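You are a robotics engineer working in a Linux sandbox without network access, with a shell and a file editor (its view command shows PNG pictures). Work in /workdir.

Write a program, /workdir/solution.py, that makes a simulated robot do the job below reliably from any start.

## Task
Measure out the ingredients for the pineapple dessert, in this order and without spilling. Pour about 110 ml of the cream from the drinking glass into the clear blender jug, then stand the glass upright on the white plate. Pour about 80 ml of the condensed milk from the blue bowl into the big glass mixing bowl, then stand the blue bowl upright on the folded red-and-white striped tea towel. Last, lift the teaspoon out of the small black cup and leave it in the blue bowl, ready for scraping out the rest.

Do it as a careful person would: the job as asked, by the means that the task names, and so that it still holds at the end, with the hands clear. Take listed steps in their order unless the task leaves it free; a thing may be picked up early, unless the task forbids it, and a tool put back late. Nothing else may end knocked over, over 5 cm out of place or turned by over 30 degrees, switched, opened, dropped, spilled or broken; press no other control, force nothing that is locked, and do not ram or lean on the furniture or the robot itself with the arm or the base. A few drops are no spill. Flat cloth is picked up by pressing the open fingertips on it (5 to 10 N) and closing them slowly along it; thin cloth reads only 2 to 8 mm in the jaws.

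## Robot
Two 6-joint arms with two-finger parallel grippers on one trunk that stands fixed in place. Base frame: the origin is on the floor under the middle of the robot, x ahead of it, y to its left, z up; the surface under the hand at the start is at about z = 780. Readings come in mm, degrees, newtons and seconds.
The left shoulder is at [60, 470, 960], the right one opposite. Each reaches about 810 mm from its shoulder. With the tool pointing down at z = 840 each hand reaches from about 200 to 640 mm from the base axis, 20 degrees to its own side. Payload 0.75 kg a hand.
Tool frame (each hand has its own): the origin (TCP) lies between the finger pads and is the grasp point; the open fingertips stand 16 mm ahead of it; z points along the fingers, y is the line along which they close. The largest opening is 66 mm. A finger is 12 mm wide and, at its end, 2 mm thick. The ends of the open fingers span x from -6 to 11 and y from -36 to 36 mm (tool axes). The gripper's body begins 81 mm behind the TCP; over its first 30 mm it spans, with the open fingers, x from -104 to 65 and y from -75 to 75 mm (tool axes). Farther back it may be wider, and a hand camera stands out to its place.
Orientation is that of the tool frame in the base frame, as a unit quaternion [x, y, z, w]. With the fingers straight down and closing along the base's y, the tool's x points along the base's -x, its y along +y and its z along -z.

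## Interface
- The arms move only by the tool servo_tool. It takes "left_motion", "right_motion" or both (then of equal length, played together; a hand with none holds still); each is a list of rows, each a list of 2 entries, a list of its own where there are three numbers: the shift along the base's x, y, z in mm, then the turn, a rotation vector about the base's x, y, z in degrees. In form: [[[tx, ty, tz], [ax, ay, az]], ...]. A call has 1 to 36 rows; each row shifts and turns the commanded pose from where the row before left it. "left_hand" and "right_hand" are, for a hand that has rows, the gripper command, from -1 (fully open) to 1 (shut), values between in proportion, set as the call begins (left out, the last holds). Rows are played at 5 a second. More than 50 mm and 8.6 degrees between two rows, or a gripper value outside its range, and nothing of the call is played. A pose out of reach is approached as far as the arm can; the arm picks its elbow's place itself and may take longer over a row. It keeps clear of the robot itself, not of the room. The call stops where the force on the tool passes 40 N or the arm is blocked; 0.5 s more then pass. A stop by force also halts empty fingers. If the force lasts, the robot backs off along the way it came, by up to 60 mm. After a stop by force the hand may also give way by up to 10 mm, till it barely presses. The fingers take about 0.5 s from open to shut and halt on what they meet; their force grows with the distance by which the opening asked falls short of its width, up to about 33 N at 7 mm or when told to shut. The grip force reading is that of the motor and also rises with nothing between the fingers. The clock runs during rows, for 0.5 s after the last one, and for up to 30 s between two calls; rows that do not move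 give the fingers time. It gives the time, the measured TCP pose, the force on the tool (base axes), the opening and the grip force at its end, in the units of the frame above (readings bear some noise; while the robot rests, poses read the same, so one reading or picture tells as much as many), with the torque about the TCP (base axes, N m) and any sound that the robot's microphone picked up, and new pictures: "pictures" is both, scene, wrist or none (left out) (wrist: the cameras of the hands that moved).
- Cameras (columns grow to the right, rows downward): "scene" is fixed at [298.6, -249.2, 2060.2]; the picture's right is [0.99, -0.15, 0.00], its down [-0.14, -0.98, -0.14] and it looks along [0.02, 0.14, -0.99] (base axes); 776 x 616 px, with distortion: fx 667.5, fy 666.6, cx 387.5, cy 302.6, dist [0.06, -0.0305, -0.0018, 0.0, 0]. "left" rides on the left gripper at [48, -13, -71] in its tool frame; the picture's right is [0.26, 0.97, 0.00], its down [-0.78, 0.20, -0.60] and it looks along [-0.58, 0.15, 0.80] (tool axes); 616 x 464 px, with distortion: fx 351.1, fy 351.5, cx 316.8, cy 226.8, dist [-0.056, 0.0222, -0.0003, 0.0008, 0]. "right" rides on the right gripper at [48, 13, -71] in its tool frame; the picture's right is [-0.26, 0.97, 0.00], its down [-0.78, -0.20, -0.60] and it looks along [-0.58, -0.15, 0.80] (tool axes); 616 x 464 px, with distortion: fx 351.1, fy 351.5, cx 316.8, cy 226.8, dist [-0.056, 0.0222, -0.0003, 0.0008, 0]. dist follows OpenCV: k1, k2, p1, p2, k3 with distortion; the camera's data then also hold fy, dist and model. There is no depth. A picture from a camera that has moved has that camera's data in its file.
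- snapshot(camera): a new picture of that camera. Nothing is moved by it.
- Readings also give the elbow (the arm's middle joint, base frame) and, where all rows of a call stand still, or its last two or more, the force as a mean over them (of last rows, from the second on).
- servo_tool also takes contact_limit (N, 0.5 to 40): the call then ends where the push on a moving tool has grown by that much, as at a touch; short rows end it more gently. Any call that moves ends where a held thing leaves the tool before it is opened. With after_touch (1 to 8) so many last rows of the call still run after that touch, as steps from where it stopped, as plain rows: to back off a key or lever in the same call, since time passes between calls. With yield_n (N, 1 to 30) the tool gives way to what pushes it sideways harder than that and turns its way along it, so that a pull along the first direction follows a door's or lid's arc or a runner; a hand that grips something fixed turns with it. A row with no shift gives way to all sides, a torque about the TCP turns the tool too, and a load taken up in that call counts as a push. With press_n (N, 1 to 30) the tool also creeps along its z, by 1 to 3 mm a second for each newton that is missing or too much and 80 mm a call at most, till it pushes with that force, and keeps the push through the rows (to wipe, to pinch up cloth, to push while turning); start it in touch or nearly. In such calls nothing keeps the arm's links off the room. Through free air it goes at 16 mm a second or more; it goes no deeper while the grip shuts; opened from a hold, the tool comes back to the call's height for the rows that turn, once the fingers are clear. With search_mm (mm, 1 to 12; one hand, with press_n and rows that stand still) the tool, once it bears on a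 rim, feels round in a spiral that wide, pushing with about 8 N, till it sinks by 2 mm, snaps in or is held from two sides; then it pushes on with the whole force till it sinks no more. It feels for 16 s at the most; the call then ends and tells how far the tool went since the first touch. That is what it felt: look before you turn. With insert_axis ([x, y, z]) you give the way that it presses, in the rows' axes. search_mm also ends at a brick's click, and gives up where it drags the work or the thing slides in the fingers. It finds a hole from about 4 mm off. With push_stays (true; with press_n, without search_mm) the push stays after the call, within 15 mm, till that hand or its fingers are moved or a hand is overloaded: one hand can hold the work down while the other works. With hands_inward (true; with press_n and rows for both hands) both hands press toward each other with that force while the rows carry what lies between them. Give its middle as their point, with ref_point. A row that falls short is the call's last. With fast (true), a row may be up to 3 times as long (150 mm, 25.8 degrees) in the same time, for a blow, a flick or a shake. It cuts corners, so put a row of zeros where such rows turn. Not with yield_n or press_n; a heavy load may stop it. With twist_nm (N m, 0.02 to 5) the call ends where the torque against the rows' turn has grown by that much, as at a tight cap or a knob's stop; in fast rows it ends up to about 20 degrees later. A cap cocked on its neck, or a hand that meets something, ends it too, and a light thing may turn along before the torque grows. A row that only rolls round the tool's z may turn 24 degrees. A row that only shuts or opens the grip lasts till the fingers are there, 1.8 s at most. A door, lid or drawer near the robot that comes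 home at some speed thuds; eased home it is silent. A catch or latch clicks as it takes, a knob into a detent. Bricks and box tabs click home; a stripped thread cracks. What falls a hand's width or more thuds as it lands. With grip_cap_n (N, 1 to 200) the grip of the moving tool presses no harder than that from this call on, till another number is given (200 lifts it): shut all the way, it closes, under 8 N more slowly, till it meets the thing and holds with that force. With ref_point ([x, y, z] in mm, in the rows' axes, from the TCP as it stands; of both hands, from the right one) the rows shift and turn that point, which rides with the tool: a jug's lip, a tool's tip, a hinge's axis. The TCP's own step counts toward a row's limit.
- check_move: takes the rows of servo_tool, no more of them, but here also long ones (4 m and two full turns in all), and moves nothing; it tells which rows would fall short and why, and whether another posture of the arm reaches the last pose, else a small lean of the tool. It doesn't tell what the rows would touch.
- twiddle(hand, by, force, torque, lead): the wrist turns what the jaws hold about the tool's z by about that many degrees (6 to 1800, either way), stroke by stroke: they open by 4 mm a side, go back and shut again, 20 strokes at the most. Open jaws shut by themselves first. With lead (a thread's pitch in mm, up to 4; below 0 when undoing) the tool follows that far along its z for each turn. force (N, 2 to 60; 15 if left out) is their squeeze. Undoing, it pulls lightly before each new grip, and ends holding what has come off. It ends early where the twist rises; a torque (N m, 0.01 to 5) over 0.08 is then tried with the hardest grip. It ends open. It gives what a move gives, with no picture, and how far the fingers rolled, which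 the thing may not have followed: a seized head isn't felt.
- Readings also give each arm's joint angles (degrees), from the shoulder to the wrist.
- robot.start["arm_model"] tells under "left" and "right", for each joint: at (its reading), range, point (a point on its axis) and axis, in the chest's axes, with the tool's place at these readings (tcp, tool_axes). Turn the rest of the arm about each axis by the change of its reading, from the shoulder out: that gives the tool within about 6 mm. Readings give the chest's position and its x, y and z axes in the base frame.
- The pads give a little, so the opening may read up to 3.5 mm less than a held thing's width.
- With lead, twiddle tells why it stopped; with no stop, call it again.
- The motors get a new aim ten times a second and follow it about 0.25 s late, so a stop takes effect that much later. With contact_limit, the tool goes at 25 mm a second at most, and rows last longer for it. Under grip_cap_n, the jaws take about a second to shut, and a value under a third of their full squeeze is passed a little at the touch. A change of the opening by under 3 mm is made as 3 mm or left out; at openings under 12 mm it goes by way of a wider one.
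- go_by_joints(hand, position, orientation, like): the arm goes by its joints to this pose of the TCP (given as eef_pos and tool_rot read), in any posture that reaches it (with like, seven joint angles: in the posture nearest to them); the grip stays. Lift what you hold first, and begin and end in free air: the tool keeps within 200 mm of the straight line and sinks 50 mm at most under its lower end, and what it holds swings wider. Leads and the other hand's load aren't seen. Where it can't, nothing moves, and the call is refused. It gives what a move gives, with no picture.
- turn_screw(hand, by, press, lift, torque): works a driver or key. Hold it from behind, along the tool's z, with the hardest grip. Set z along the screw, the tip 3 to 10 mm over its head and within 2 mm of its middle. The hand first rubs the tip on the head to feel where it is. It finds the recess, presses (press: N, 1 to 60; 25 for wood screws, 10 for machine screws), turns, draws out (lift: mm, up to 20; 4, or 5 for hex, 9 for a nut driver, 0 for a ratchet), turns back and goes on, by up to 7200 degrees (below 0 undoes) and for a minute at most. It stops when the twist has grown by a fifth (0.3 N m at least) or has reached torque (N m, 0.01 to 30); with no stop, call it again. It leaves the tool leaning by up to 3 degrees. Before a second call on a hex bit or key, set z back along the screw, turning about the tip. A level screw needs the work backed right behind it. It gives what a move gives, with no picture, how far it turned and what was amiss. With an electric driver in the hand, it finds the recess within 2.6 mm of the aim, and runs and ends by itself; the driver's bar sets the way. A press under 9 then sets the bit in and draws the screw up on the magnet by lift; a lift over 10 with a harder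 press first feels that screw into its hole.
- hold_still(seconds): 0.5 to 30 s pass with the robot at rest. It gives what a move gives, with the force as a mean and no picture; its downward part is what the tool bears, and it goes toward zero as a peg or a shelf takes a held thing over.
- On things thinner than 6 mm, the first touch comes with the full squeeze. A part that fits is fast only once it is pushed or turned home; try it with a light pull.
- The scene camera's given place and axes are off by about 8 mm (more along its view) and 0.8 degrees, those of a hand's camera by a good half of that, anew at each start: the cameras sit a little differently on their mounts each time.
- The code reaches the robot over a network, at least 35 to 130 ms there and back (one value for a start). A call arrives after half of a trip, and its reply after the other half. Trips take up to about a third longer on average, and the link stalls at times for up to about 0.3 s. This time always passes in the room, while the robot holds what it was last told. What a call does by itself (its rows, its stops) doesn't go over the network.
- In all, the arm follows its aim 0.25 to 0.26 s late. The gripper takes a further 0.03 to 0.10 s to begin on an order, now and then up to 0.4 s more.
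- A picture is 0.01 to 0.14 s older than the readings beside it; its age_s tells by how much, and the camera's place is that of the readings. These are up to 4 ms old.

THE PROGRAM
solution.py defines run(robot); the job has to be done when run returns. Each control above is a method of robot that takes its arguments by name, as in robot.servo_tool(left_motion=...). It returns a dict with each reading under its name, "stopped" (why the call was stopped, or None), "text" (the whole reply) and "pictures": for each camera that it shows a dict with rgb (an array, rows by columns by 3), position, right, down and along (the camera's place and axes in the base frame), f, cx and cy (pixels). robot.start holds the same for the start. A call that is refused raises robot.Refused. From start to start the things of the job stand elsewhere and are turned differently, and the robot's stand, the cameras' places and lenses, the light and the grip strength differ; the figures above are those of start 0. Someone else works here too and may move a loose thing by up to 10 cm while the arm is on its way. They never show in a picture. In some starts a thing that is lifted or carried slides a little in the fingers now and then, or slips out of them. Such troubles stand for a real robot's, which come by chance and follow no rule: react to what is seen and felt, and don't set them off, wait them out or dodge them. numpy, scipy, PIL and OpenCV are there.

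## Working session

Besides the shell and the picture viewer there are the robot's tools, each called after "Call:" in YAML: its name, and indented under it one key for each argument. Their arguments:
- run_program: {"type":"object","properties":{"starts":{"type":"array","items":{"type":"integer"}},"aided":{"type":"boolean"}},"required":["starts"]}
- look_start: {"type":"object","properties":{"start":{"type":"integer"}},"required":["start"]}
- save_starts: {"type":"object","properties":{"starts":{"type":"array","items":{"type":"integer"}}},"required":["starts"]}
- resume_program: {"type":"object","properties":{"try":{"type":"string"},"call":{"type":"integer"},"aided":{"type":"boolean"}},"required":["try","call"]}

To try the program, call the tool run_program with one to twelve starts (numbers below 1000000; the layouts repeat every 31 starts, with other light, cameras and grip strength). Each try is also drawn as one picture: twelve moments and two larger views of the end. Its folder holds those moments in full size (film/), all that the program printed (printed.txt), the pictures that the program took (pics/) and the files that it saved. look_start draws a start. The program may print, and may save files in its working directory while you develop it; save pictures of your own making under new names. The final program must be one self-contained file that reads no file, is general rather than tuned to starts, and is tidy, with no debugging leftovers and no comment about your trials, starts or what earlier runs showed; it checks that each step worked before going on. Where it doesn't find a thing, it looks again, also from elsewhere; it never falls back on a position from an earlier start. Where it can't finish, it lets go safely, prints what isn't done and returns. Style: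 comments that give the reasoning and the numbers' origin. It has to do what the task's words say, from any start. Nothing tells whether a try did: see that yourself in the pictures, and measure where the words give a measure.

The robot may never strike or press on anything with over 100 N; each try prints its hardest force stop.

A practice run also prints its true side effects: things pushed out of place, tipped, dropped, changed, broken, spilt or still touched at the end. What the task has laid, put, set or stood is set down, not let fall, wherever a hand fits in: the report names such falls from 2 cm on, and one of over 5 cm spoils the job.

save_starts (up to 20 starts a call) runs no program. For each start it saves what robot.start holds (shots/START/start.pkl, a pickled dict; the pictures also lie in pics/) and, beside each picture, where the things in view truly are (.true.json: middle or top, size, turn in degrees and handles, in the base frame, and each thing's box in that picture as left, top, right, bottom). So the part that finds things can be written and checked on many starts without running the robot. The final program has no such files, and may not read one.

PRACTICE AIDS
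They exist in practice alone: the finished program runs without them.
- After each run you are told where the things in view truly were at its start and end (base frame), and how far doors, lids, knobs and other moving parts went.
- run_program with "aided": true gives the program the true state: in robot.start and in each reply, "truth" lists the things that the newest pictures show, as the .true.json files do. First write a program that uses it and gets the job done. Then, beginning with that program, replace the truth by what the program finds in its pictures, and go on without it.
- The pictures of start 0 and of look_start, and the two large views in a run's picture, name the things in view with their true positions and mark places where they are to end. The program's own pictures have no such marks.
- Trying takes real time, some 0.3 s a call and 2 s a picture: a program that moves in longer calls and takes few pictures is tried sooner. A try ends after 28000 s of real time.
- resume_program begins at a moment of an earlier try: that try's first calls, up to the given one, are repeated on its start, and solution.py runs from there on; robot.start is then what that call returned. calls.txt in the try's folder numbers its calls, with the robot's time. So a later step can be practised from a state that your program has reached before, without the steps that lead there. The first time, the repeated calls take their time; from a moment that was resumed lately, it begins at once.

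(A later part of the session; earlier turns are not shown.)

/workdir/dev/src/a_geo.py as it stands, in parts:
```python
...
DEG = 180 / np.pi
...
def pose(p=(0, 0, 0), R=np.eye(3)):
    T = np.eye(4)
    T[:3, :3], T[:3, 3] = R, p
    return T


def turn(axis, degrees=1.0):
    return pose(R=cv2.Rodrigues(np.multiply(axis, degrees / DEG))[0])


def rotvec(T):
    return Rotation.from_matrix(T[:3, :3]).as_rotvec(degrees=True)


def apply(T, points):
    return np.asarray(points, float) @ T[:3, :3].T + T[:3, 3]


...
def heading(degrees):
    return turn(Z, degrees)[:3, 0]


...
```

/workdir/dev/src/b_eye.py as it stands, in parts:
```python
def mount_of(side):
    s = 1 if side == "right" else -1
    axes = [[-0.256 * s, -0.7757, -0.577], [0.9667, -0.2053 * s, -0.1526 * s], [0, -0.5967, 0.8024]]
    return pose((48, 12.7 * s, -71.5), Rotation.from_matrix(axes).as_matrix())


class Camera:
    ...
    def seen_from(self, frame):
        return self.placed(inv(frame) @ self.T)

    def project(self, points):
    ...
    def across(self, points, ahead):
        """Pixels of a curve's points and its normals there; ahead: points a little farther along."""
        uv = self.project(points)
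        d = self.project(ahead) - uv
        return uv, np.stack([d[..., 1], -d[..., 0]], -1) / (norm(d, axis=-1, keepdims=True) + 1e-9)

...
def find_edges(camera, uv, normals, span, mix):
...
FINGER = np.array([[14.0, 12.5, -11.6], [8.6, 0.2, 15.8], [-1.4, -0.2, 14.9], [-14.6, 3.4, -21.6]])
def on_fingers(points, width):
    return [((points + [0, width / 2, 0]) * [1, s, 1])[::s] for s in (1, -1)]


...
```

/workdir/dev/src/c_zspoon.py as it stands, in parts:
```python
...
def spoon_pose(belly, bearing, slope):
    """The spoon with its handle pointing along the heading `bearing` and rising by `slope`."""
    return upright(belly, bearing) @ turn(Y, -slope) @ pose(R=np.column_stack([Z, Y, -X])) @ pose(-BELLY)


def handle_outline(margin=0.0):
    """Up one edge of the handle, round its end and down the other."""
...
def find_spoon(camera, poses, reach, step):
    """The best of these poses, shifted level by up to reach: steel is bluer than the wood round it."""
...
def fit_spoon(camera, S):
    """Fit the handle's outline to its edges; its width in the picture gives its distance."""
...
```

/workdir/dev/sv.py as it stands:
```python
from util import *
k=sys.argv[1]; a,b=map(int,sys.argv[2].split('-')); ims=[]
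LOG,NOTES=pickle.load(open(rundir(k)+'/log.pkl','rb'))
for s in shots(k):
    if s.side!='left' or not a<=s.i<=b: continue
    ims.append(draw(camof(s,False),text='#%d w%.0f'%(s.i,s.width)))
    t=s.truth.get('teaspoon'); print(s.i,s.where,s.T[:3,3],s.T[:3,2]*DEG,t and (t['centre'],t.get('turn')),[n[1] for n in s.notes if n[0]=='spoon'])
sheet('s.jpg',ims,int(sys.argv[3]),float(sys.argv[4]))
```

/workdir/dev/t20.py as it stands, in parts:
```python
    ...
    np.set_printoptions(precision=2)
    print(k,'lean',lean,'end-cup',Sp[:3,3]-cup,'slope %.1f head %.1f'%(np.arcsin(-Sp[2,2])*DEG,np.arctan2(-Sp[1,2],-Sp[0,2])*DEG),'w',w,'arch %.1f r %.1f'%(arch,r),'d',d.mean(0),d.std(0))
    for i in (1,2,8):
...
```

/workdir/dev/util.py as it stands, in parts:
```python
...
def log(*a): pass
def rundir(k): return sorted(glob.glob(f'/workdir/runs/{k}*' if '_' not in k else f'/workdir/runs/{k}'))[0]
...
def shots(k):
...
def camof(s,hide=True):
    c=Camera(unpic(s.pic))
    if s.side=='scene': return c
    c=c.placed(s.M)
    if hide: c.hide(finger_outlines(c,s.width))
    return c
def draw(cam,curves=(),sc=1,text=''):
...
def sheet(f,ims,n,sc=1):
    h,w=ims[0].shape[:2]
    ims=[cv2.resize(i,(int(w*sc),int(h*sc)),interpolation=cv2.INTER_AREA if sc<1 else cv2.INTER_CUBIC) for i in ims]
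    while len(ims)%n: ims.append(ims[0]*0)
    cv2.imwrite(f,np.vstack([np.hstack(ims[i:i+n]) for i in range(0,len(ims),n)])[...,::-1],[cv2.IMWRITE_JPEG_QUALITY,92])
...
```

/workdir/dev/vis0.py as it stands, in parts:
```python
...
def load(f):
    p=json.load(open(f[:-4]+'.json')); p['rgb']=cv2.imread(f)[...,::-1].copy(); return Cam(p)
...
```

View /workdir/dev/s.jpg

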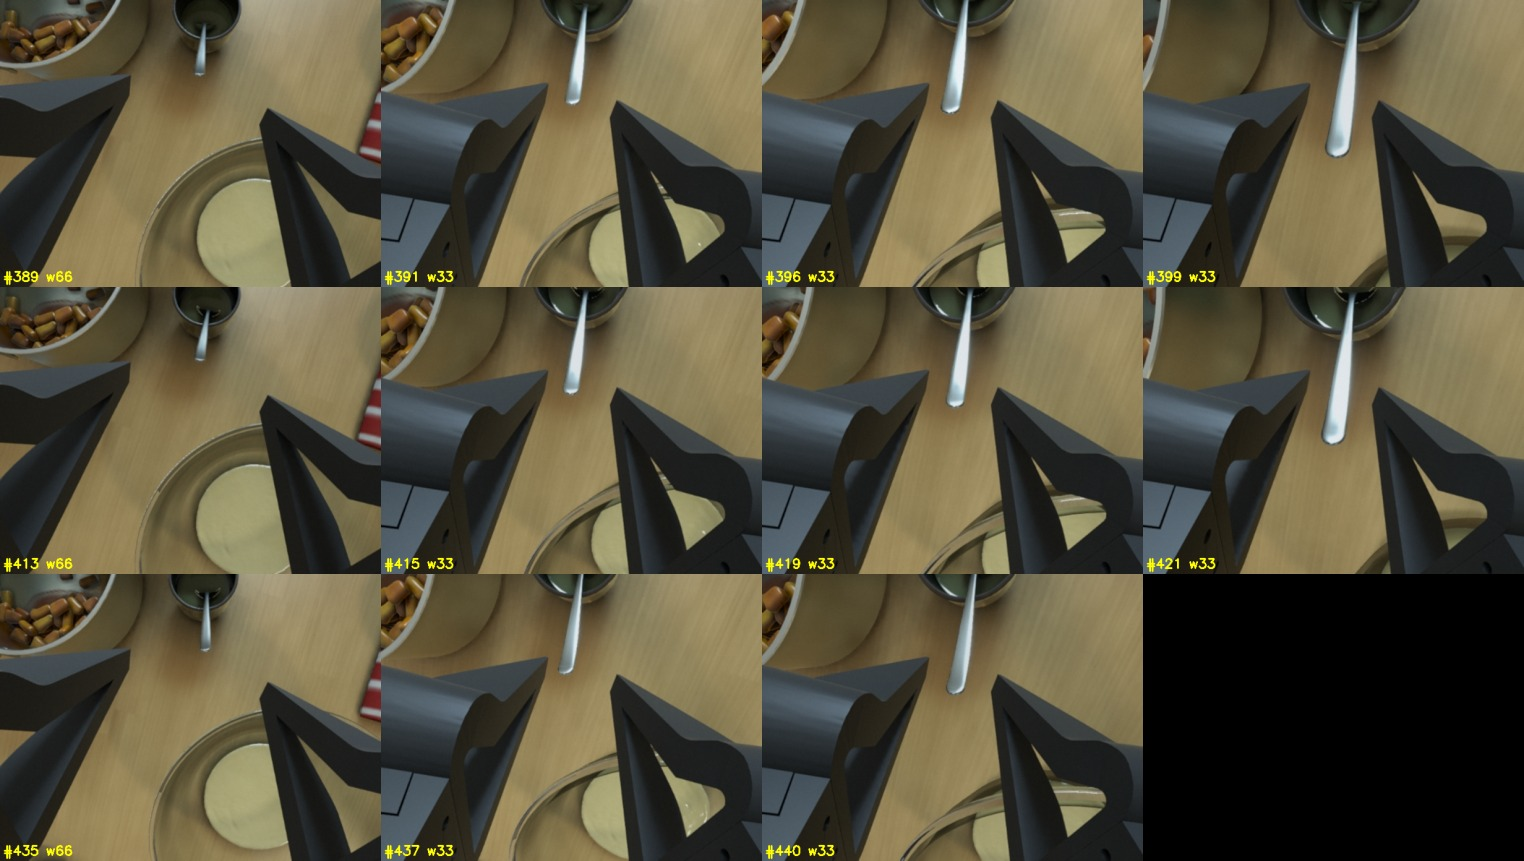

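```bash
cd /workdir/dev; cat x_spoon1.py; for k in 016_start1 016_start3 016_start8; do echo $k; python3 - <<E
from util import *
for s in shots('$k'):
    if s.side=='left': print(s.i,s.T[:3,3],s.T[:3,2]*DEG,s.width,s.truth.get('teaspoon',{}).get('centre'))
E
done
```

```text
def spoon_frame(p,yaw,slope): return pose(p)@turn(Z,yaw)@turn(Y,-slope)@pose(R=np.column_stack([Z,Y,-X]))
def run(robot):
    room = Room(robot)
    for hand in room.hands.values():
        room.park(hand)
    room.survey(THINGS)
    truth={t['name']:t for t in robot.snapshot(camera='scene')['truth']}
    room.correct((room.places[BOWL]-truth['blue bowl']['centre'])*[1,1,0])
    hand=room.hands['left']
    E=np.array(truth['teaspoon']['centre'])+70*(heading(105)+Z)/2**.5
    S=spoon_frame(E,105,45); P=S@pose(15*Z)@turn(Y,-22)
    cup=room.places[CUP]; log('cup',cup,E)
    def view(R,target,d):
        return pose(target-R@apply(hand.mount,d*unit(np.array([0,-.3,1]))),R)
    mid=(cup+E)/2
    room.travel(hand,view((S@turn(Y,-5))[:3,:3],mid,260)); hand.look()
    hand.reach(view((S@turn(Y,-5))[:3,:3],mid,190),30,5); hand.look()
    hand.reach(view((turn(Z,35)@S@turn(Y,-5))[:3,:3],mid,200),30,5); hand.look()
    hand.reach(view((S@turn(Z,30)@turn(Y,-15))[:3,:3],mid,200),30,5); hand.look()
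    hand.reach(view(P[:3,:3],mid,190),30,5); hand.look()
    for back in (80,50,25,0):
        hand.reach(P@pose(-back*Z),20,2,opening=33); hand.look()
    hand.shut_on('spoon',np.zeros((1,3))); hand.look()
    out=unit(.4*heading(105)+Z)
    for h in (30,60,110):
        hand.reach(pose(h*out)@P,10,4); hand.look()
    room.scene()
    bowl=room.places[BOWL]
    Q=spoon_frame(bowl*[1,1,0]+100*heading(140)+(786+80)*Z,140,35)@pose(15*Z)@turn(Y,-22)
    hand.reach(raised(Q,140),30,6); hand.look()
    hand.reach(raised(Q,60),20,4); hand.look()
    hand.reach(raised(Q,20),10,3); hand.look()
    for k in range(10):
        hand.play([raised(hand.aim,-3)],still=1); log('down',hand.at[2,3]-Q[2,3],hand.push)
        if k%3==0: hand.look()
    hand.release(); hand.look()
    hand.reach(hand.at@pose(-50*Z),10,8); hand.look()
    hand.reach(view(Q[:3,:3],bowl,260),30,8); hand.look()
    room.park(hand); room.scene()
016_start1
1 [ 300.1  470.4 1157.9] [ -0.3  -0.1 -57.3] 66.1 [592.0, 124.0, 834.0]
8 [ 576.8  216.2 1008.8] [  8.3 -34.5 -45. ] 66.1 [592.0, 124.0, 834.0]
10 [581.2 189.6 952. ] [ 10.2 -35.8 -43.5] 66.1 [592.0, 124.0, 834.0]
13 [545.7 177.2 957. ] [ 28.5 -23.3 -43.9] 66.1 [592.0, 124.0, 834.0]
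16 [560.2 171.7 964.8] [ 15.2 -27.2 -48.1] 66.1 [592.0, 124.0, 834.0]
18 [588.8 162.1 959.7] [  5.6 -21.5 -52.8] 66.1 [592.0, 124.0, 834.0]
21 [574.1 192.8 946.5] [  6.  -21.7 -52.7] 33.1 [592.0, 124.0, 834.0]
26 [577.1 179.8 916.6] [  5.8 -21.5 -52.8] 33.1 [592.0, 124.0, 834.0]
28 [578.4 171.6 896.6] [  5.5 -21.6 -52.8] 33.1 [592.0, 124.0, 834.0]
30 [581.4 162.1 873.7] [  5.9 -21.6 -52.7] 33.1 [592.0, 124.0, 834.0]
016_start3
1 [ 300.3  469.4 1157.9] [ -0.5   0.  -57.3] 66.0 [592.0, 74.0, 834.0]
8 [ 571.1  174.1 1012.5] [  8.2 -34.4 -45.1] 66.0 [592.0, 74.0, 834.0]
11 [575.6 144.4 954.7] [  9.7 -35.6 -43.8] 66.0 [592.0, 74.0, 834.0]
14 [541.  129.5 965. ] [ 28.4 -23.4 -43.9] 66.0 [592.0, 74.0, 834.0]
17 [554.3 126.4 970.8] [ 15.2 -27.  -48.2] 66.0 [592.0, 74.0, 834.0]
19 [583.3 115.7 968.3] [  6.  -21.7 -52.7] 66.0 [592.0, 74.0, 834.0]
24 [573.  142.3 945.6] [  5.7 -21.4 -52.9] 33.0 [592.0, 74.0, 834.0]
27 [575.7 129.8 917.5] [  5.8 -21.8 -52.7] 33.0 [592.0, 74.0, 834.0]
30 [579.9 119.8 896.2] [  5.9 -21.4 -52.8] 33.0 [592.0, 74.0, 834.0]
32 [580.9 112.4 872.3] [  5.7 -21.6 -52.8] 33.0 [592.0, 74.0, 834.0]
34 [581.5 112.  872.4] [  5.8 -21.6 -52.8] 7.3 [592.0, 74.0, 834.0]
37 [579.9 123.1 901.5] [  5.7 -21.6 -52.8] 7.5 [591.0, 84.0, 864.0]
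41 [576.3 133.5 929.4] [  5.8 -21.9 -52.6] 7.5 [587.0, 95.0, 892.0]
44 [571.3 150.4 974.1] [  5.5 -21.5 -52.8] 7.5 [582.0, 112.0, 936.0]
50 [ 425.8  126.5 1002.1] [ 20.8 -21.4 -48.9] 7.4 [457.0, 98.0, 970.0]
55 [424.9 125.6 912.4] [ 20.4 -20.7 -49.4] 7.2 [453.0, 99.0, 879.0]
60 [423.8 125.1 872.5] [ 20.5 -20.5 -49.4] 7.2 [452.0, 99.0, 839.0]
62 [424.  125.  872.4] [ 20.7 -20.6 -49.3] 7.2 [452.0, 98.0, 839.0]
66 [424.6 124.4 871.7] [ 21.4 -21.1 -48.8] 7.0 [450.0, 100.0, 840.0]
70 [425.1 123.4 868.3] [ 21.7 -21.5 -48.5] 6.8 [448.0, 102.0, 838.0]
74 [425.5 123.3 861.1] [ 21.9 -21.6 -48.4] 6.7 [448.0, 102.0, 831.0]
77 [425.1 123.3 859.9] [ 21.9 -21.7 -48.3] 32.7 [447.0, 102.0, 828.0]
82 [437.  150.9 898.2] [ 18.1 -22.  -49.7] 32.7 [447.0, 102.0, 828.0]
87 [ 449.6  118.1 1005.7] [ 20.3 -20.6 -49.4] 32.7 [447.0, 102.0, 828.0]
016_start8
1 [ 300.6  470.3 1157.9] [ -0.3   0.  -57.3] 65.9 [592.0, 74.0, 834.0]
8 [ 572.9  165.7 1019.3] [  8.6 -34.3 -45.1] 65.9 [592.0, 74.0, 834.0]
13 [577.4 138.  958.4] [  9.4 -35.4 -44.1] 65.9 [592.0, 74.0, 834.0]
16 [544.1 120.2 969.8] [ 27.9 -23.8 -44. ] 65.9 [592.0, 74.0, 834.0]
19 [552.1 117.9 974.8] [ 14.8 -27.  -48.3] 65.9 [592.0, 74.0, 834.0]
24 [582.  109.1 972. ] [  6.9 -22.  -52.5] 65.9 [592.0, 74.0, 834.0]
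29 [573.7 142.2 946.2] [  6.1 -21.7 -52.7] 33.1 [592.0, 74.0, 834.0]
34 [577.  129.5 909.8] [  6.  -21.4 -52.8] 33.1 [592.0, 74.0, 834.0]
39 [578.  120.4 885.4] [  5.7 -21.3 -52.9] 33.1 [592.0, 74.0, 834.0]
44 [581.2 110.2 872.4] [  6.  -21.6 -52.7] 33.1 [592.0, 74.0, 834.0]
46 [581.2 110.  872.4] [  6.  -21.7 -52.7] 7.9 [593.0, 74.0, 834.0]
49 [579.7 124.4 898.1] [  5.8 -20.9 -53. ] 7.9 [591.0, 86.0, 863.0]
51 [575.9 131.  930.3] [  6.6 -21.6 -52.7] 7.9 [588.0, 92.0, 896.0]
53 [574.1 150.5 972.4] [  5.6 -21.6 -52.8] 7.9 [584.0, 111.0, 938.0]
59 [405.  122.7 993.2] [ 22.2 -19.  -49.3] 7.9 [440.0, 96.0, 953.0]
64 [403.8 124.2 909.4] [ 21.8 -19.1 -49.4] 7.9 [440.0, 101.0, 867.0]
69 [403.7 121.4 873.9] [ 22.  -20.4 -48.8] 7.9 [442.0, 99.0, 832.0]
71 [403.5 121.2 873.9] [ 22.2 -20.5 -48.7] 7.9 [443.0, 99.0, 832.0]
75 [404.1 120.5 873.4] [ 22.5 -20.9 -48.4] 7.9 [443.0, 98.0, 833.0]
79 [404.9 116.2 871.6] [ 23.  -21.7 -47.8] 7.9 [445.0, 94.0, 831.0]
83 [405.2 112.6 870.1] [ 23.4 -22.3 -47.3] 7.9 [446.0, 90.0, 831.0]
86 [402.9 109.8 869.9] [ 23.3 -23.  -47.1] 32.0 [446.0, 90.0, 824.0]
91 [394.8 136.3 907.8] [ 21.4 -22.1 -48.3] 33.1 [446.0, 90.0, 824.0]
96 [ 432.2  111.6 1007.7] [ 21.5 -19.3 -49.5] 33.1 [446.0, 90.0, 824.0]
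```

```bash
cd /workdir/dev; cat > sp2.py <<'E'
from util import *
ims=[]
for a in sys.argv[1:]:
    k,i=a.split(':'); s=[s for s in shots(k) if s.i==int(i)][0]
    c=camof(s).seen_from(inv(s.T))
    cen=np.array(s.truth['teaspoon']['centre']); cup=cen+[6,-29,2]
    best=None
    for dz in (-10,0,10):
        sc,S=find_spoon(c,[spoon_pose(cup-16*heading(b)-(51+dz)*Z,b,38) for b in range(80,130,4)],20,1.5)
        if best is None or sc>best[0]: best=(sc,S)
    S=fit_spoon(c,fit_spoon(c,best[1])); ih=inv(s.T)@S
    print(a,'w',s.width,'%.2f'%best[0],'end in tool',ih[:3,3],'dir',ih[:3,2]*DEG,'tcp in spoon',inv(ih)[:3,3],'cam',s.M[:3,3],rotvec(s.M@inv(mount_of('left'))))
    c=camof(s,False)
    im=draw(c,[apply(ih,handle_outline()),np.vstack(on_fingers(FINGER,s.width)),np.array([[0,y,0.] for y in np.linspace(-s.width/2,s.width/2,9)])],2,a)[:620,300:1000]
    cv2.putText(im,a,(5,600),0,.7,(255,255,0),2); ims.append(im)
sheet('s.jpg',ims,3,.75)
E
python3 sp2.py 016_start1:30 016_start3:32 016_start3:34 016_start8:44 016_start8:46 017_start0:399
```

```text
016_start1:30 w 33.1 1.00 end in tool [-15.   -0.6  -4. ] dir [27.7  3.2 50. ] tcp in spoon [11.2 -0.6 10.8] cam [ 48.2 -13.  -74.7] [-0.2  0.2 -0.6]
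016_start3:32 w 33.0 1.00 end in tool [ -8.1  -1.2 -12.6] dir [27.9  0.9 50.1] tcp in spoon [ 1.   0.9 15. ] cam [ 47.1 -12.1 -66.9] [ 0.3  0.4 -0. ]
016_start3:34 w 7.3 0.67 end in tool [-8.2 -0.4 -1.5] dir [27.8  2.3 50.1] tcp in spoon [6.4 0.1 5.3] cam [ 47.1 -12.1 -66.9] [ 0.3  0.4 -0. ]
016_start8:44 w 33.1 0.99 end in tool [-11.4   5.3  -1.3] dir [27.5 -3.9 50.1] tcp in spoon [ 9.7 -4.2  7. ] cam [ 42.4 -14.8 -65.2] [ 0.  -0.2 -0.2]
016_start8:46 w 7.9 0.64 end in tool [-11.1  -1.3   2.6] dir [27.7  1.4 50.1] tcp in spoon [10.9  1.5  3.1] cam [ 42.4 -14.8 -65.2] [ 0.  -0.2 -0.2]
017_start0:399 w 32.9 1.00 end in tool [ -3.7  -0.9 -17.8] dir [27.7  0.1 50.2] tcp in spoon [-5.4 -0.6 17.4] cam [ 47.9 -13.5 -78.4] [-0.1  0.1  0.3]
```

View /workdir/dev/s.jpg

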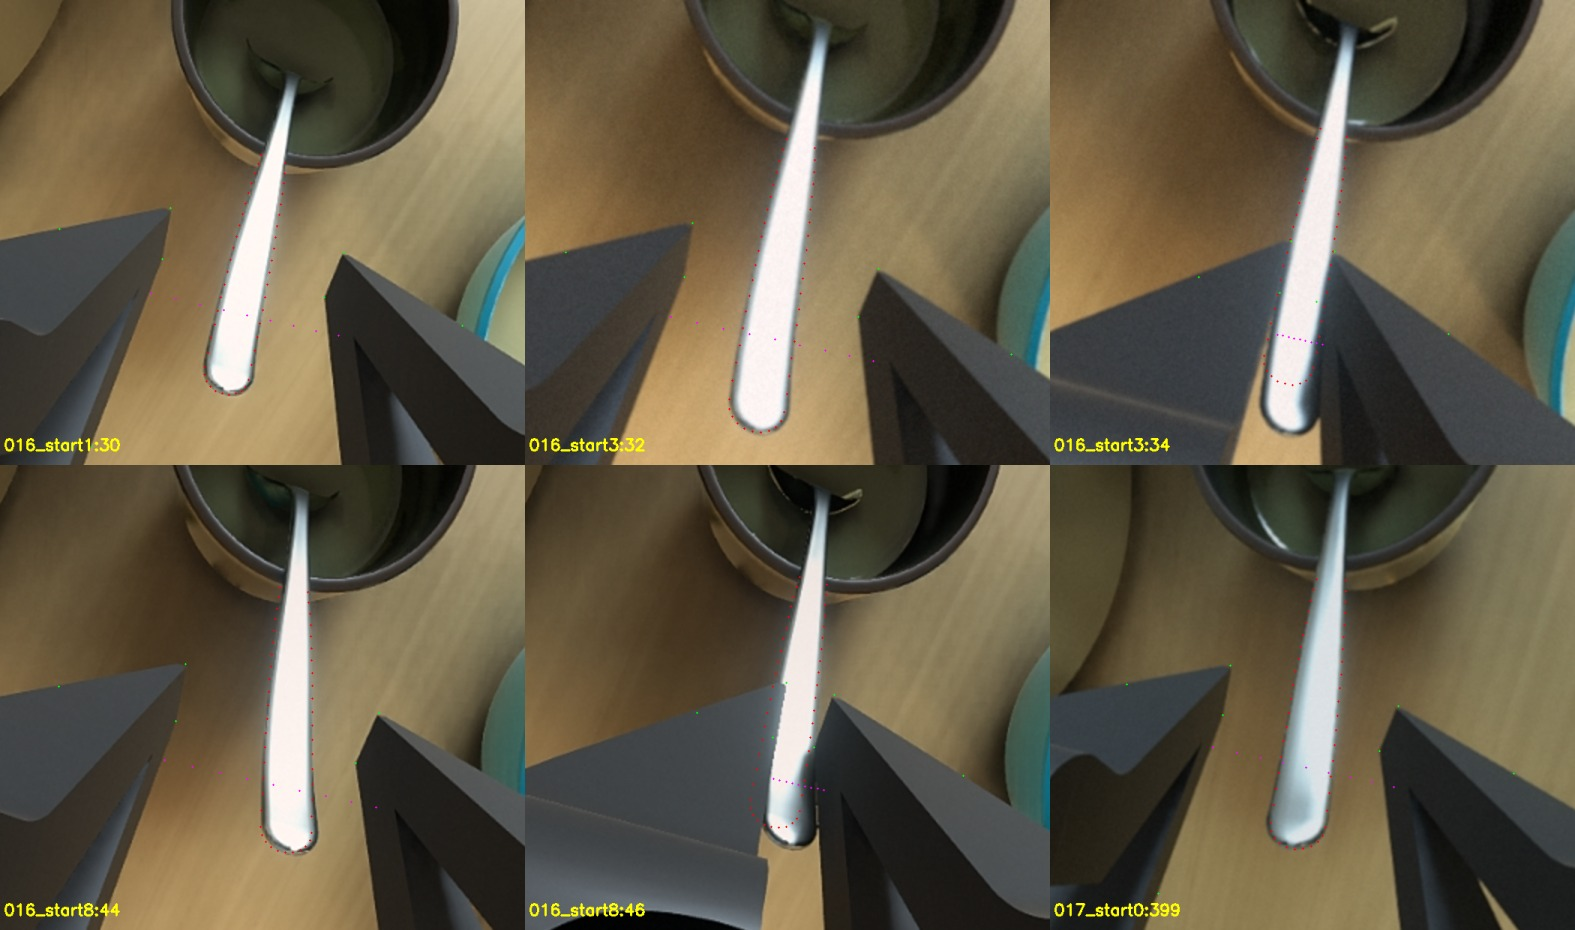

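```bash
cd /workdir/dev; cat > sp3.py <<'E'
from util import *
for k in sys.argv[1:]:
    LOG,NOTES=pickle.load(open(rundir(k)+'/log.pkl','rb')); SS={s.i:s for s in shots(k)}
    for i,e in enumerate(LOG):
        if e['where'].startswith('play<shut_on<pick') and 'left_motion' in e['kw'] and i in SS and any(n[0]=='spoon' for n in SS[i].notes):
            s=SS[i]; c=camof(s).seen_from(inv(s.T))
            cen=np.array(s.truth['teaspoon']['centre']); n=[n[1] for n in s.notes if n[0]=='spoon'][0]
            b=np.arctan2(n[2][1],n[2][0])*DEG; S=spoon_pose(np.zeros(3),b,38); S[:3,3]=n[1]
            sc,S=find_spoon(c,[S],20,1.5); S=fit_spoon(c,fit_spoon(c,S)); ih=inv(s.T)@S
            print(k,i,'w',e['reply']['left_width'],'end in tool',ih[:3,3],'dir',ih[:3,2]*DEG,'tcp in spoon',inv(ih)[:3,3],'tcp',s.T[:3,3],'truth',cen)
E
python3 sp3.py 017_start0 017_start3; python3 sv.py 017_start3 186-260 4 0.62 | cut -c1-200
```

```text
017_start0 399 w 0.0 end in tool [ -3.1  -1.1 -18.6] dir [27.5  0.1 50.3] tcp in spoon [-6.2 -1.2 17.8] tcp [582.4 118.5 860.9] truth [592.  74. 834.]
017_start0 421 w 0.0 end in tool [ -5.2  -2.3 -16.7] dir [27.  -0.1 50.5] tcp in spoon [-3.9  1.  17.2] tcp [579.4 116.5 862.7] truth [589.  73. 834.]
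017_start0 442 w 0.0 end in tool [ -6.9  -1.2 -17. ] dir [31.3 -0.4 48. ] tcp in spoon [-3.8 -0.2 18. ] tcp [575.6 116.  861.1] truth [585.  71. 834.]
017_start0 472 w 0.9 end in tool [ -5.5  -0.3 -16.4] dir [30.9  0.6 48.2] tcp in spoon [-3.9 -1.6 16.8] tcp [573.7 115.1 862.7] truth [583.  70. 834.]
017_start0 495 w 7.1 end in tool [ -5.5  -0.7 -14.3] dir [28.  0. 50.] tcp in spoon [-2.2  0.4 15.2] tcp [571.4 114.1 866.8] truth [583.  71. 834.]
017_start0 522 w 0.0 end in tool [ -4.8  -2.9 -16.5] dir [35.6 -0.5 44.9] tcp in spoon [-7.1 -0.6 15.9] tcp [582.3 118.1 861.3] truth [589.  70. 834.]
017_start0 549 w 0.0 end in tool [ -5.   -0.  -17.9] dir [27.6 -0.5 50.2] tcp in spoon [-4.1 -1.2 18.1] tcp [581.5 113.4 860.5] truth [586.  69. 834.]
017_start0 584 w 0.0 end in tool [ -4.7  -1.2 -16.3] dir [26.3  0.5 50.9] tcp in spoon [-3.5 -0.3 16.6] tcp [581.7 114.5 860.3] truth [584.  69. 834.]
017_start3 203 w 0.0 end in tool [ -3.4  -3.1 -21.6] dir [34.7 -0.4 45.6] tcp in spoon [-9.8 -4.6 19.2] tcp [580.9 115.1 863.7] truth [592.  74. 834.]
017_start3 340 w 0.0 end in tool [ -7.6  -2.4 -15.8] dir [27.7  3.7 50. ] tcp in spoon [-1.6  0.1 17.6] tcp [624.3 117.8 851. ] truth [605.  74. 835.]
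017_start3 365 w 0.0 end in tool [ -1.9  -1.8 -21.4] dir [34.3 -0.  45.9] tcp in spoon [-9.4 -6.5 18.3] tcp [597.4 118.3 862.9] truth [597.  74. 834.]
195 look<sight<pick [534.9 138.5 970.4] [ 16.7 -24.1 -49.2] ([592.0, 74.0, 834.0], None) [[np.float32(1.0), array([578.8, 122.9, 882.6]), array([-11.4,  43.7,  35.2])]]
197 look<sight<close_in<pick [558.6 122.5 918.5] [ 23.8 -10.3 -51.1] ([592.0, 74.0, 834.0], None) [[np.float32(1.0), array([576.9, 122.9, 879.9]), array([-10.6,  44.2,  34.8])]]
200 look<sight<close_in<pick [567.3 117.8 894.7] [ 26.2 -11.3 -49.7] ([592.0, 74.0, 834.0], None) [[np.float32(1.0), array([577.7, 125.4, 877.1]), array([-10.7,  44.9,  34. ])]]
203 look<sight<close_in<pick [580.9 115.1 863.7] [ 29.  -12.9 -47.7] ([592.0, 74.0, 834.0], None) [[np.float32(1.0), array([578.7, 128.1, 874.8]), array([-11.1,  45.8,  32.6])]]
217 look<sight<pick [545.7 147.7 970. ] [ 11.7 -28.1 -48.6] ([590.0, 73.0, 834.0], None) [[np.float32(1.0), array([578.9, 122.5, 878.6]), array([-11. ,  44. ,  35.1])]]
219 look<sight<close_in<pick [564.6 126.4 917.4] [ 18.6 -15.  -52.1] ([590.0, 73.0, 834.0], None) [[np.float32(1.0), array([576.9, 123.3, 877.4]), array([-10.4,  44.5,  34.5])]]
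222 look<sight<close_in<pick [569.2 120.5 891.6] [ 20.9 -15.8 -50.9] ([590.0, 73.0, 834.0], None) [[np.float32(1.0), array([577.2, 125.8, 875. ]), array([-10.9,  45.3,  33.4])]]
224 look<sight<close_in<pick [579.3 114.6 863.9] [ 23.5 -17.4 -49.3] ([590.0, 73.0, 834.0], None) [[np.float32(1.0), array([577.8, 128.4, 872.7]), array([-10.8,  46.4,  31.8])]]
229 look<sight<close_in<pick [582.3 117.5 862.8] [ 26.2 -19.1 -47.3] ([590.0, 73.0, 834.0], None) [[np.float32(1.0), array([579.2, 131.1, 871.2]), array([-10. ,  47.7,  30.1])]]
234 look<sight<close_in<pick [581.7 118.4 863. ] [ 27.7 -22.3 -45. ] ([590.0, 73.0, 834.0], None) [[np.float32(1.0), array([584.2, 132.9, 864.8]), array([-7.8, 49.9, 27. ])]]
244 look<sight<pick [535.2 140.3 970.6] [ 16.6 -24.1 -49.3] ([592.0, 74.0, 834.0], None) [[np.float32(1.0), array([583.7, 123.5, 877.9]), array([-9.2, 44.3, 35.2])]]
246 look<sight<close_in<pick [563.3 125.  914.3] [ 23.8 -11.3 -50.9] ([592.0, 74.0, 834.0], None) [[np.float32(1.0), array([581.8, 125.7, 875.2]), array([-9.2, 44.7, 34.7])]]
249 look<sight<close_in<pick [571.7 121.8 888.4] [ 26.7 -12.2 -49.2] ([592.0, 74.0, 834.0], None) [[np.float32(1.0), array([584. , 128.3, 871.8]), array([-9. , 45.4, 33.7])]]
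252 look<sight<close_in<pick [587.2 116.9 859.3] [ 28.9 -14.6 -47.2] ([592.0, 74.0, 834.0], None) [[np.float32(1.0), array([584. , 132.7, 872.9]), array([-8.6, 46.4, 32.4])]]
257 look<sight<close_in<pick [586.1 125.  856.4] [ 30.7 -16.1 -45.6] ([592.0, 74.0, 834.0], None) [[np.float32(1.0), array([589.4, 132.6, 867. ]), array([-8.2, 47. , 31.7])]]
```

View /workdir/dev/s.jpg

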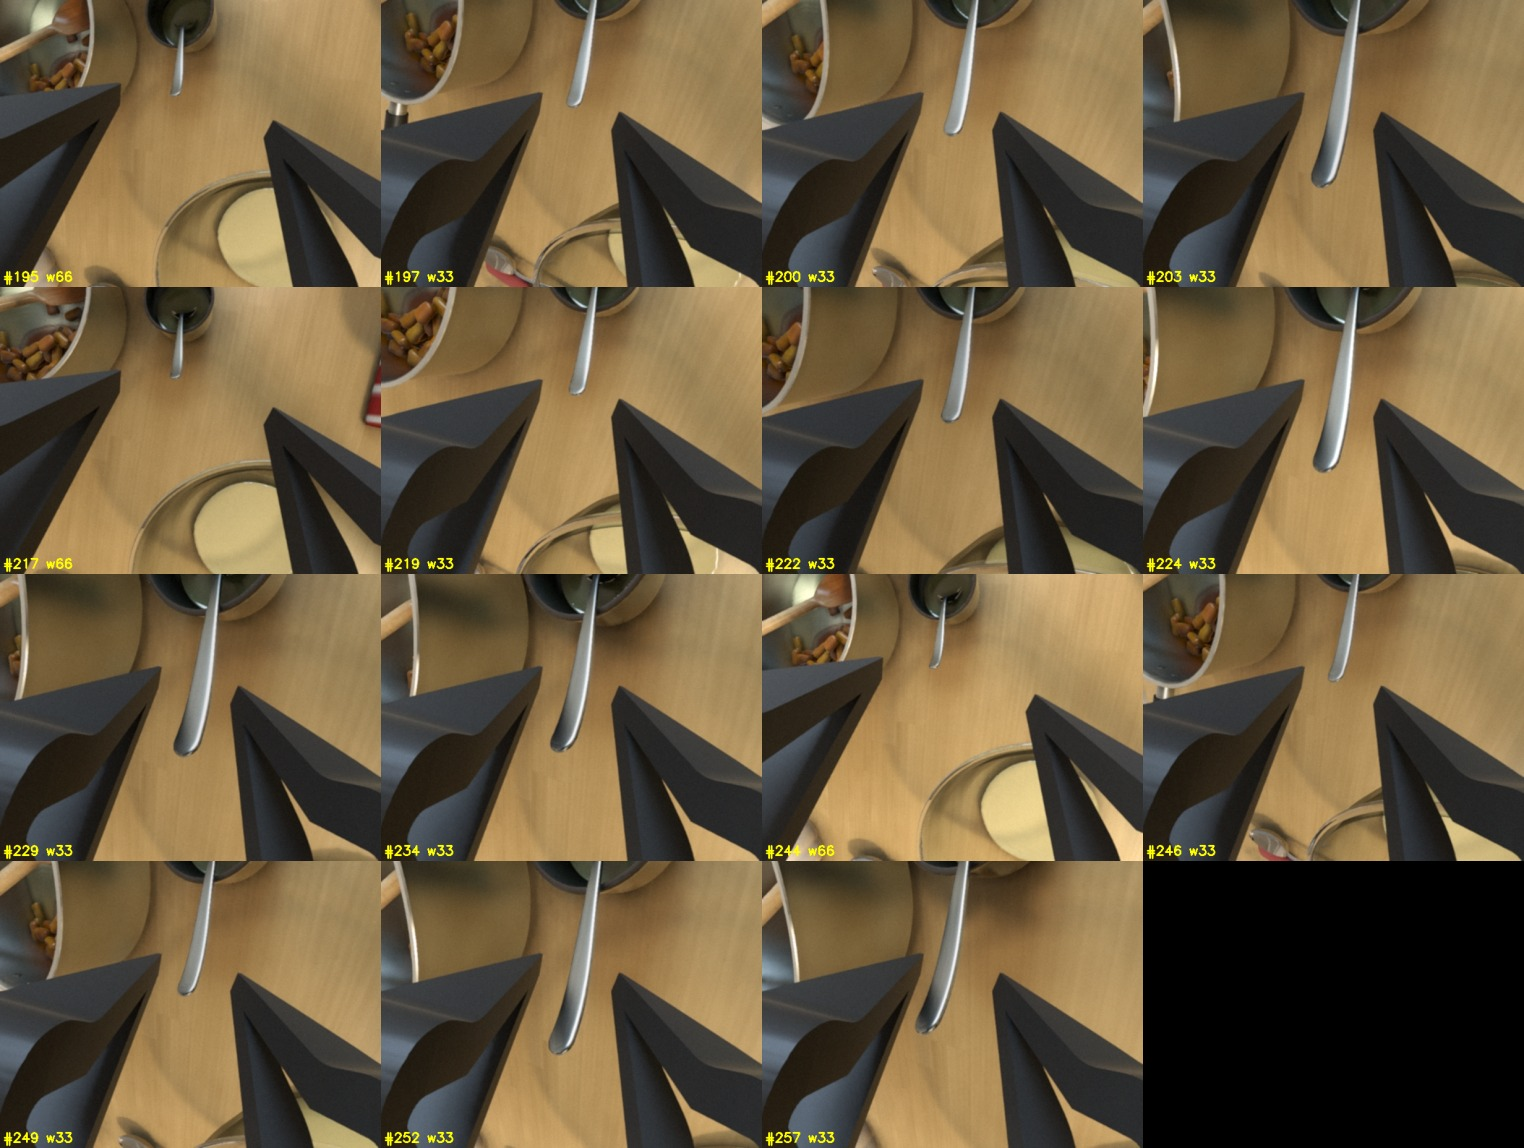

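```bash
cd /workdir/dev; cat > sp4.py <<'E'
from util import *
from scipy.optimize import least_squares
from scipy.sparse import lil_matrix
groups=[]
for k,rs in (('016_start1',[(8,30)]),('016_start3',[(8,32)]),('016_start8',[(8,44)]),('017_start3',[(195,203),(217,224),(244,252)]),('017_start0',[(389,399),(435,442)])):
    SS=shots(k)
    for a,b in rs: groups.append([s for s in SS if s.side=='left' and a<=s.i<=b])
KZ=np.array([0,8,16,26,38,50,64.]); WZ=np.array([4,12,22,35,50,64.])
from scipy.interpolate import CubicSpline
def outline(sh):
    z=np.arange(4.,65,3); h=CubicSpline(KZ,np.r_[0,sh[:5],0],bc_type='natural'); half=np.interp(z,WZ,sh[5:11])
    a=np.linspace(-1.2,1.2,9); ze=4-4*np.cos(a)
    return np.vstack([np.column_stack([h(z),-half,z])[::-1],np.column_stack([h(ze),half[0]*np.sin(a),ze]),np.column_stack([h(z),half,z])])
sh=np.r_[1,2,2.5,2.5,1.5,4.3,4.3,4.3,4.1,3.6,2.5]
V=[]; G=[]
for gi,g in enumerate(groups):
    cen=np.array(g[0].truth['teaspoon']['centre']); cup=cen+[6,-29,2]; Ss=[]
    for s in g:
        c=camof(s).seen_from(inv(s.T))
        sc,S=max((find_spoon(c,[spoon_pose(cup-16*heading(b)-(51+dz)*Z,b,38) for b in range(92,117,4)],20,1.5) for dz in(-8,0,8)),key=lambda m:m[0])
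        S=fit_spoon(c,S); V.append(dict(c=c,g=gi,S=S,i=s.i)); Ss.append(S)
    G.append(Ss[-2])
def edges(v,S,sh,span):
    P=outline(sh); ah=P+np.gradient(P,axis=0)/100
    uv,n=v['c'].seen_from(S).across(P,ah); n*=np.sign(((uv-uv.mean(0))*n).sum())
    f,st=find_edges(v['c'],uv,n,span,(-1,0,1)); v['f']=f; v['w']=n*(st>3)[:,None]
for v in V: edges(v,v['S'],sh,6)
nG,nV=len(G),len(V)
def unpack(x): return x[:11],x[11:11+6*nG].reshape(-1,6),x[11+6*nG:].reshape(-1,6)
def Sof(v,g,d): return G[v['g']]@pose(g[:3])@turn(g[3:])@pose(d[:3])@turn(d[3:])
def res(x):
    sh,g,d=unpack(x); P=outline(sh); out=[]
    for v,dd in zip(V,d):
        out+= [((v['c'].seen_from(Sof(v,g[v['g']],dd)).project(P)-v['f'])*v['w']).sum(1)/.5, dd/[1.2,1.2,1.2,.4,.4,.4]]
    return np.concatenate(out+[(g/[30,30,30,10,10,3]).ravel()])
x=np.r_[sh,np.zeros(6*nG+6*nV)]; m=len(outline(sh))+6
sp=lil_matrix((len(res(x)),len(x)))
for j,v in enumerate(V):
    sp[j*m:(j+1)*m,:11]=1; sp[j*m:(j+1)*m,11+6*v['g']:17+6*v['g']]=1; sp[j*m:(j+1)*m,11+6*nG+6*j:17+6*nG+6*j]=1
for j in range(6*nG): sp[nV*m+j,11+j]=1
for span in (4,3,2,2):
    r=least_squares(res,x,jac_sparsity=sp,loss='soft_l1',max_nfev=40,x_scale='jac'); x=r.x; sh,g,d=unpack(x)
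    print(span,'cost %.0f'%r.cost,'h',sh[:5].round(2).tolist(),'w',sh[5:].round(2).tolist())
    for v,dd in zip(V,d): edges(v,Sof(v,g[v['g']],dd),sh,span)
for gi in range(nG):
    S=G[gi]@pose(g[gi,:3])@turn(g[gi,3:]); print(gi,S[:3,3],'slope %.1f'%(np.arcsin(-S[2,2])*DEG),'roll %.1f'%(S[2,1]*DEG))
pickle.dump(sh,open('spsh.pkl','wb'))
ims=[]
for v,dd in list(zip(V,d))[::4]:
    S=Sof(v,g[v['g']],dd); u=v['c'].project(apply(S,[0,0,30])); im=draw(v['c'],[apply(S,outline(sh))],3); cx,cy=int(u[0]*3),max(int(u[1]*3),330)
    ims.append(im[cy-330:cy+400,cx-110:cx+110])
sheet('s.jpg',ims,7)
E
time python3 sp4.py
```

```text
4 cost 907 h [-1.16, -2.33, -2.05, -1.16, -0.2] w [4.24, 4.26, 4.18, 3.84, 3.15, 2.17]
3 cost 771 h [-1.17, -2.4, -2.34, -1.52, -0.37] w [4.24, 4.32, 4.22, 3.89, 3.25, 2.26]
2 cost 730 h [-1.15, -2.39, -2.3, -1.51, -0.34] w [4.24, 4.33, 4.22, 3.92, 3.26, 2.38]
2 cost 668 h [-1.18, -2.46, -2.41, -1.65, -0.51] w [4.25, 4.35, 4.24, 3.94, 3.27, 2.4]
0 [575.9 178.  877.3] slope 42.5 roll -1.3
1 [580.4 123.1 886.6] slope 37.1 roll -3.9
2 [576.9 120.6 878.7] slope 42.7 roll -6.3
3 [574.7 120.7 888. ] slope 39.5 roll -5.1
4 [575.1 121.7 887.6] slope 38.8 roll -0.6
5 [578.3 121.7 887.7] slope 39.4 roll 0.3
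6 [577.4 126.6 882.1] slope 41.3 roll -1.7
7 [571.1 124.  884.2] slope 41.3 roll 4.1
real	0m25.437s
user	0m24.104s
sys	0m0.637s
```

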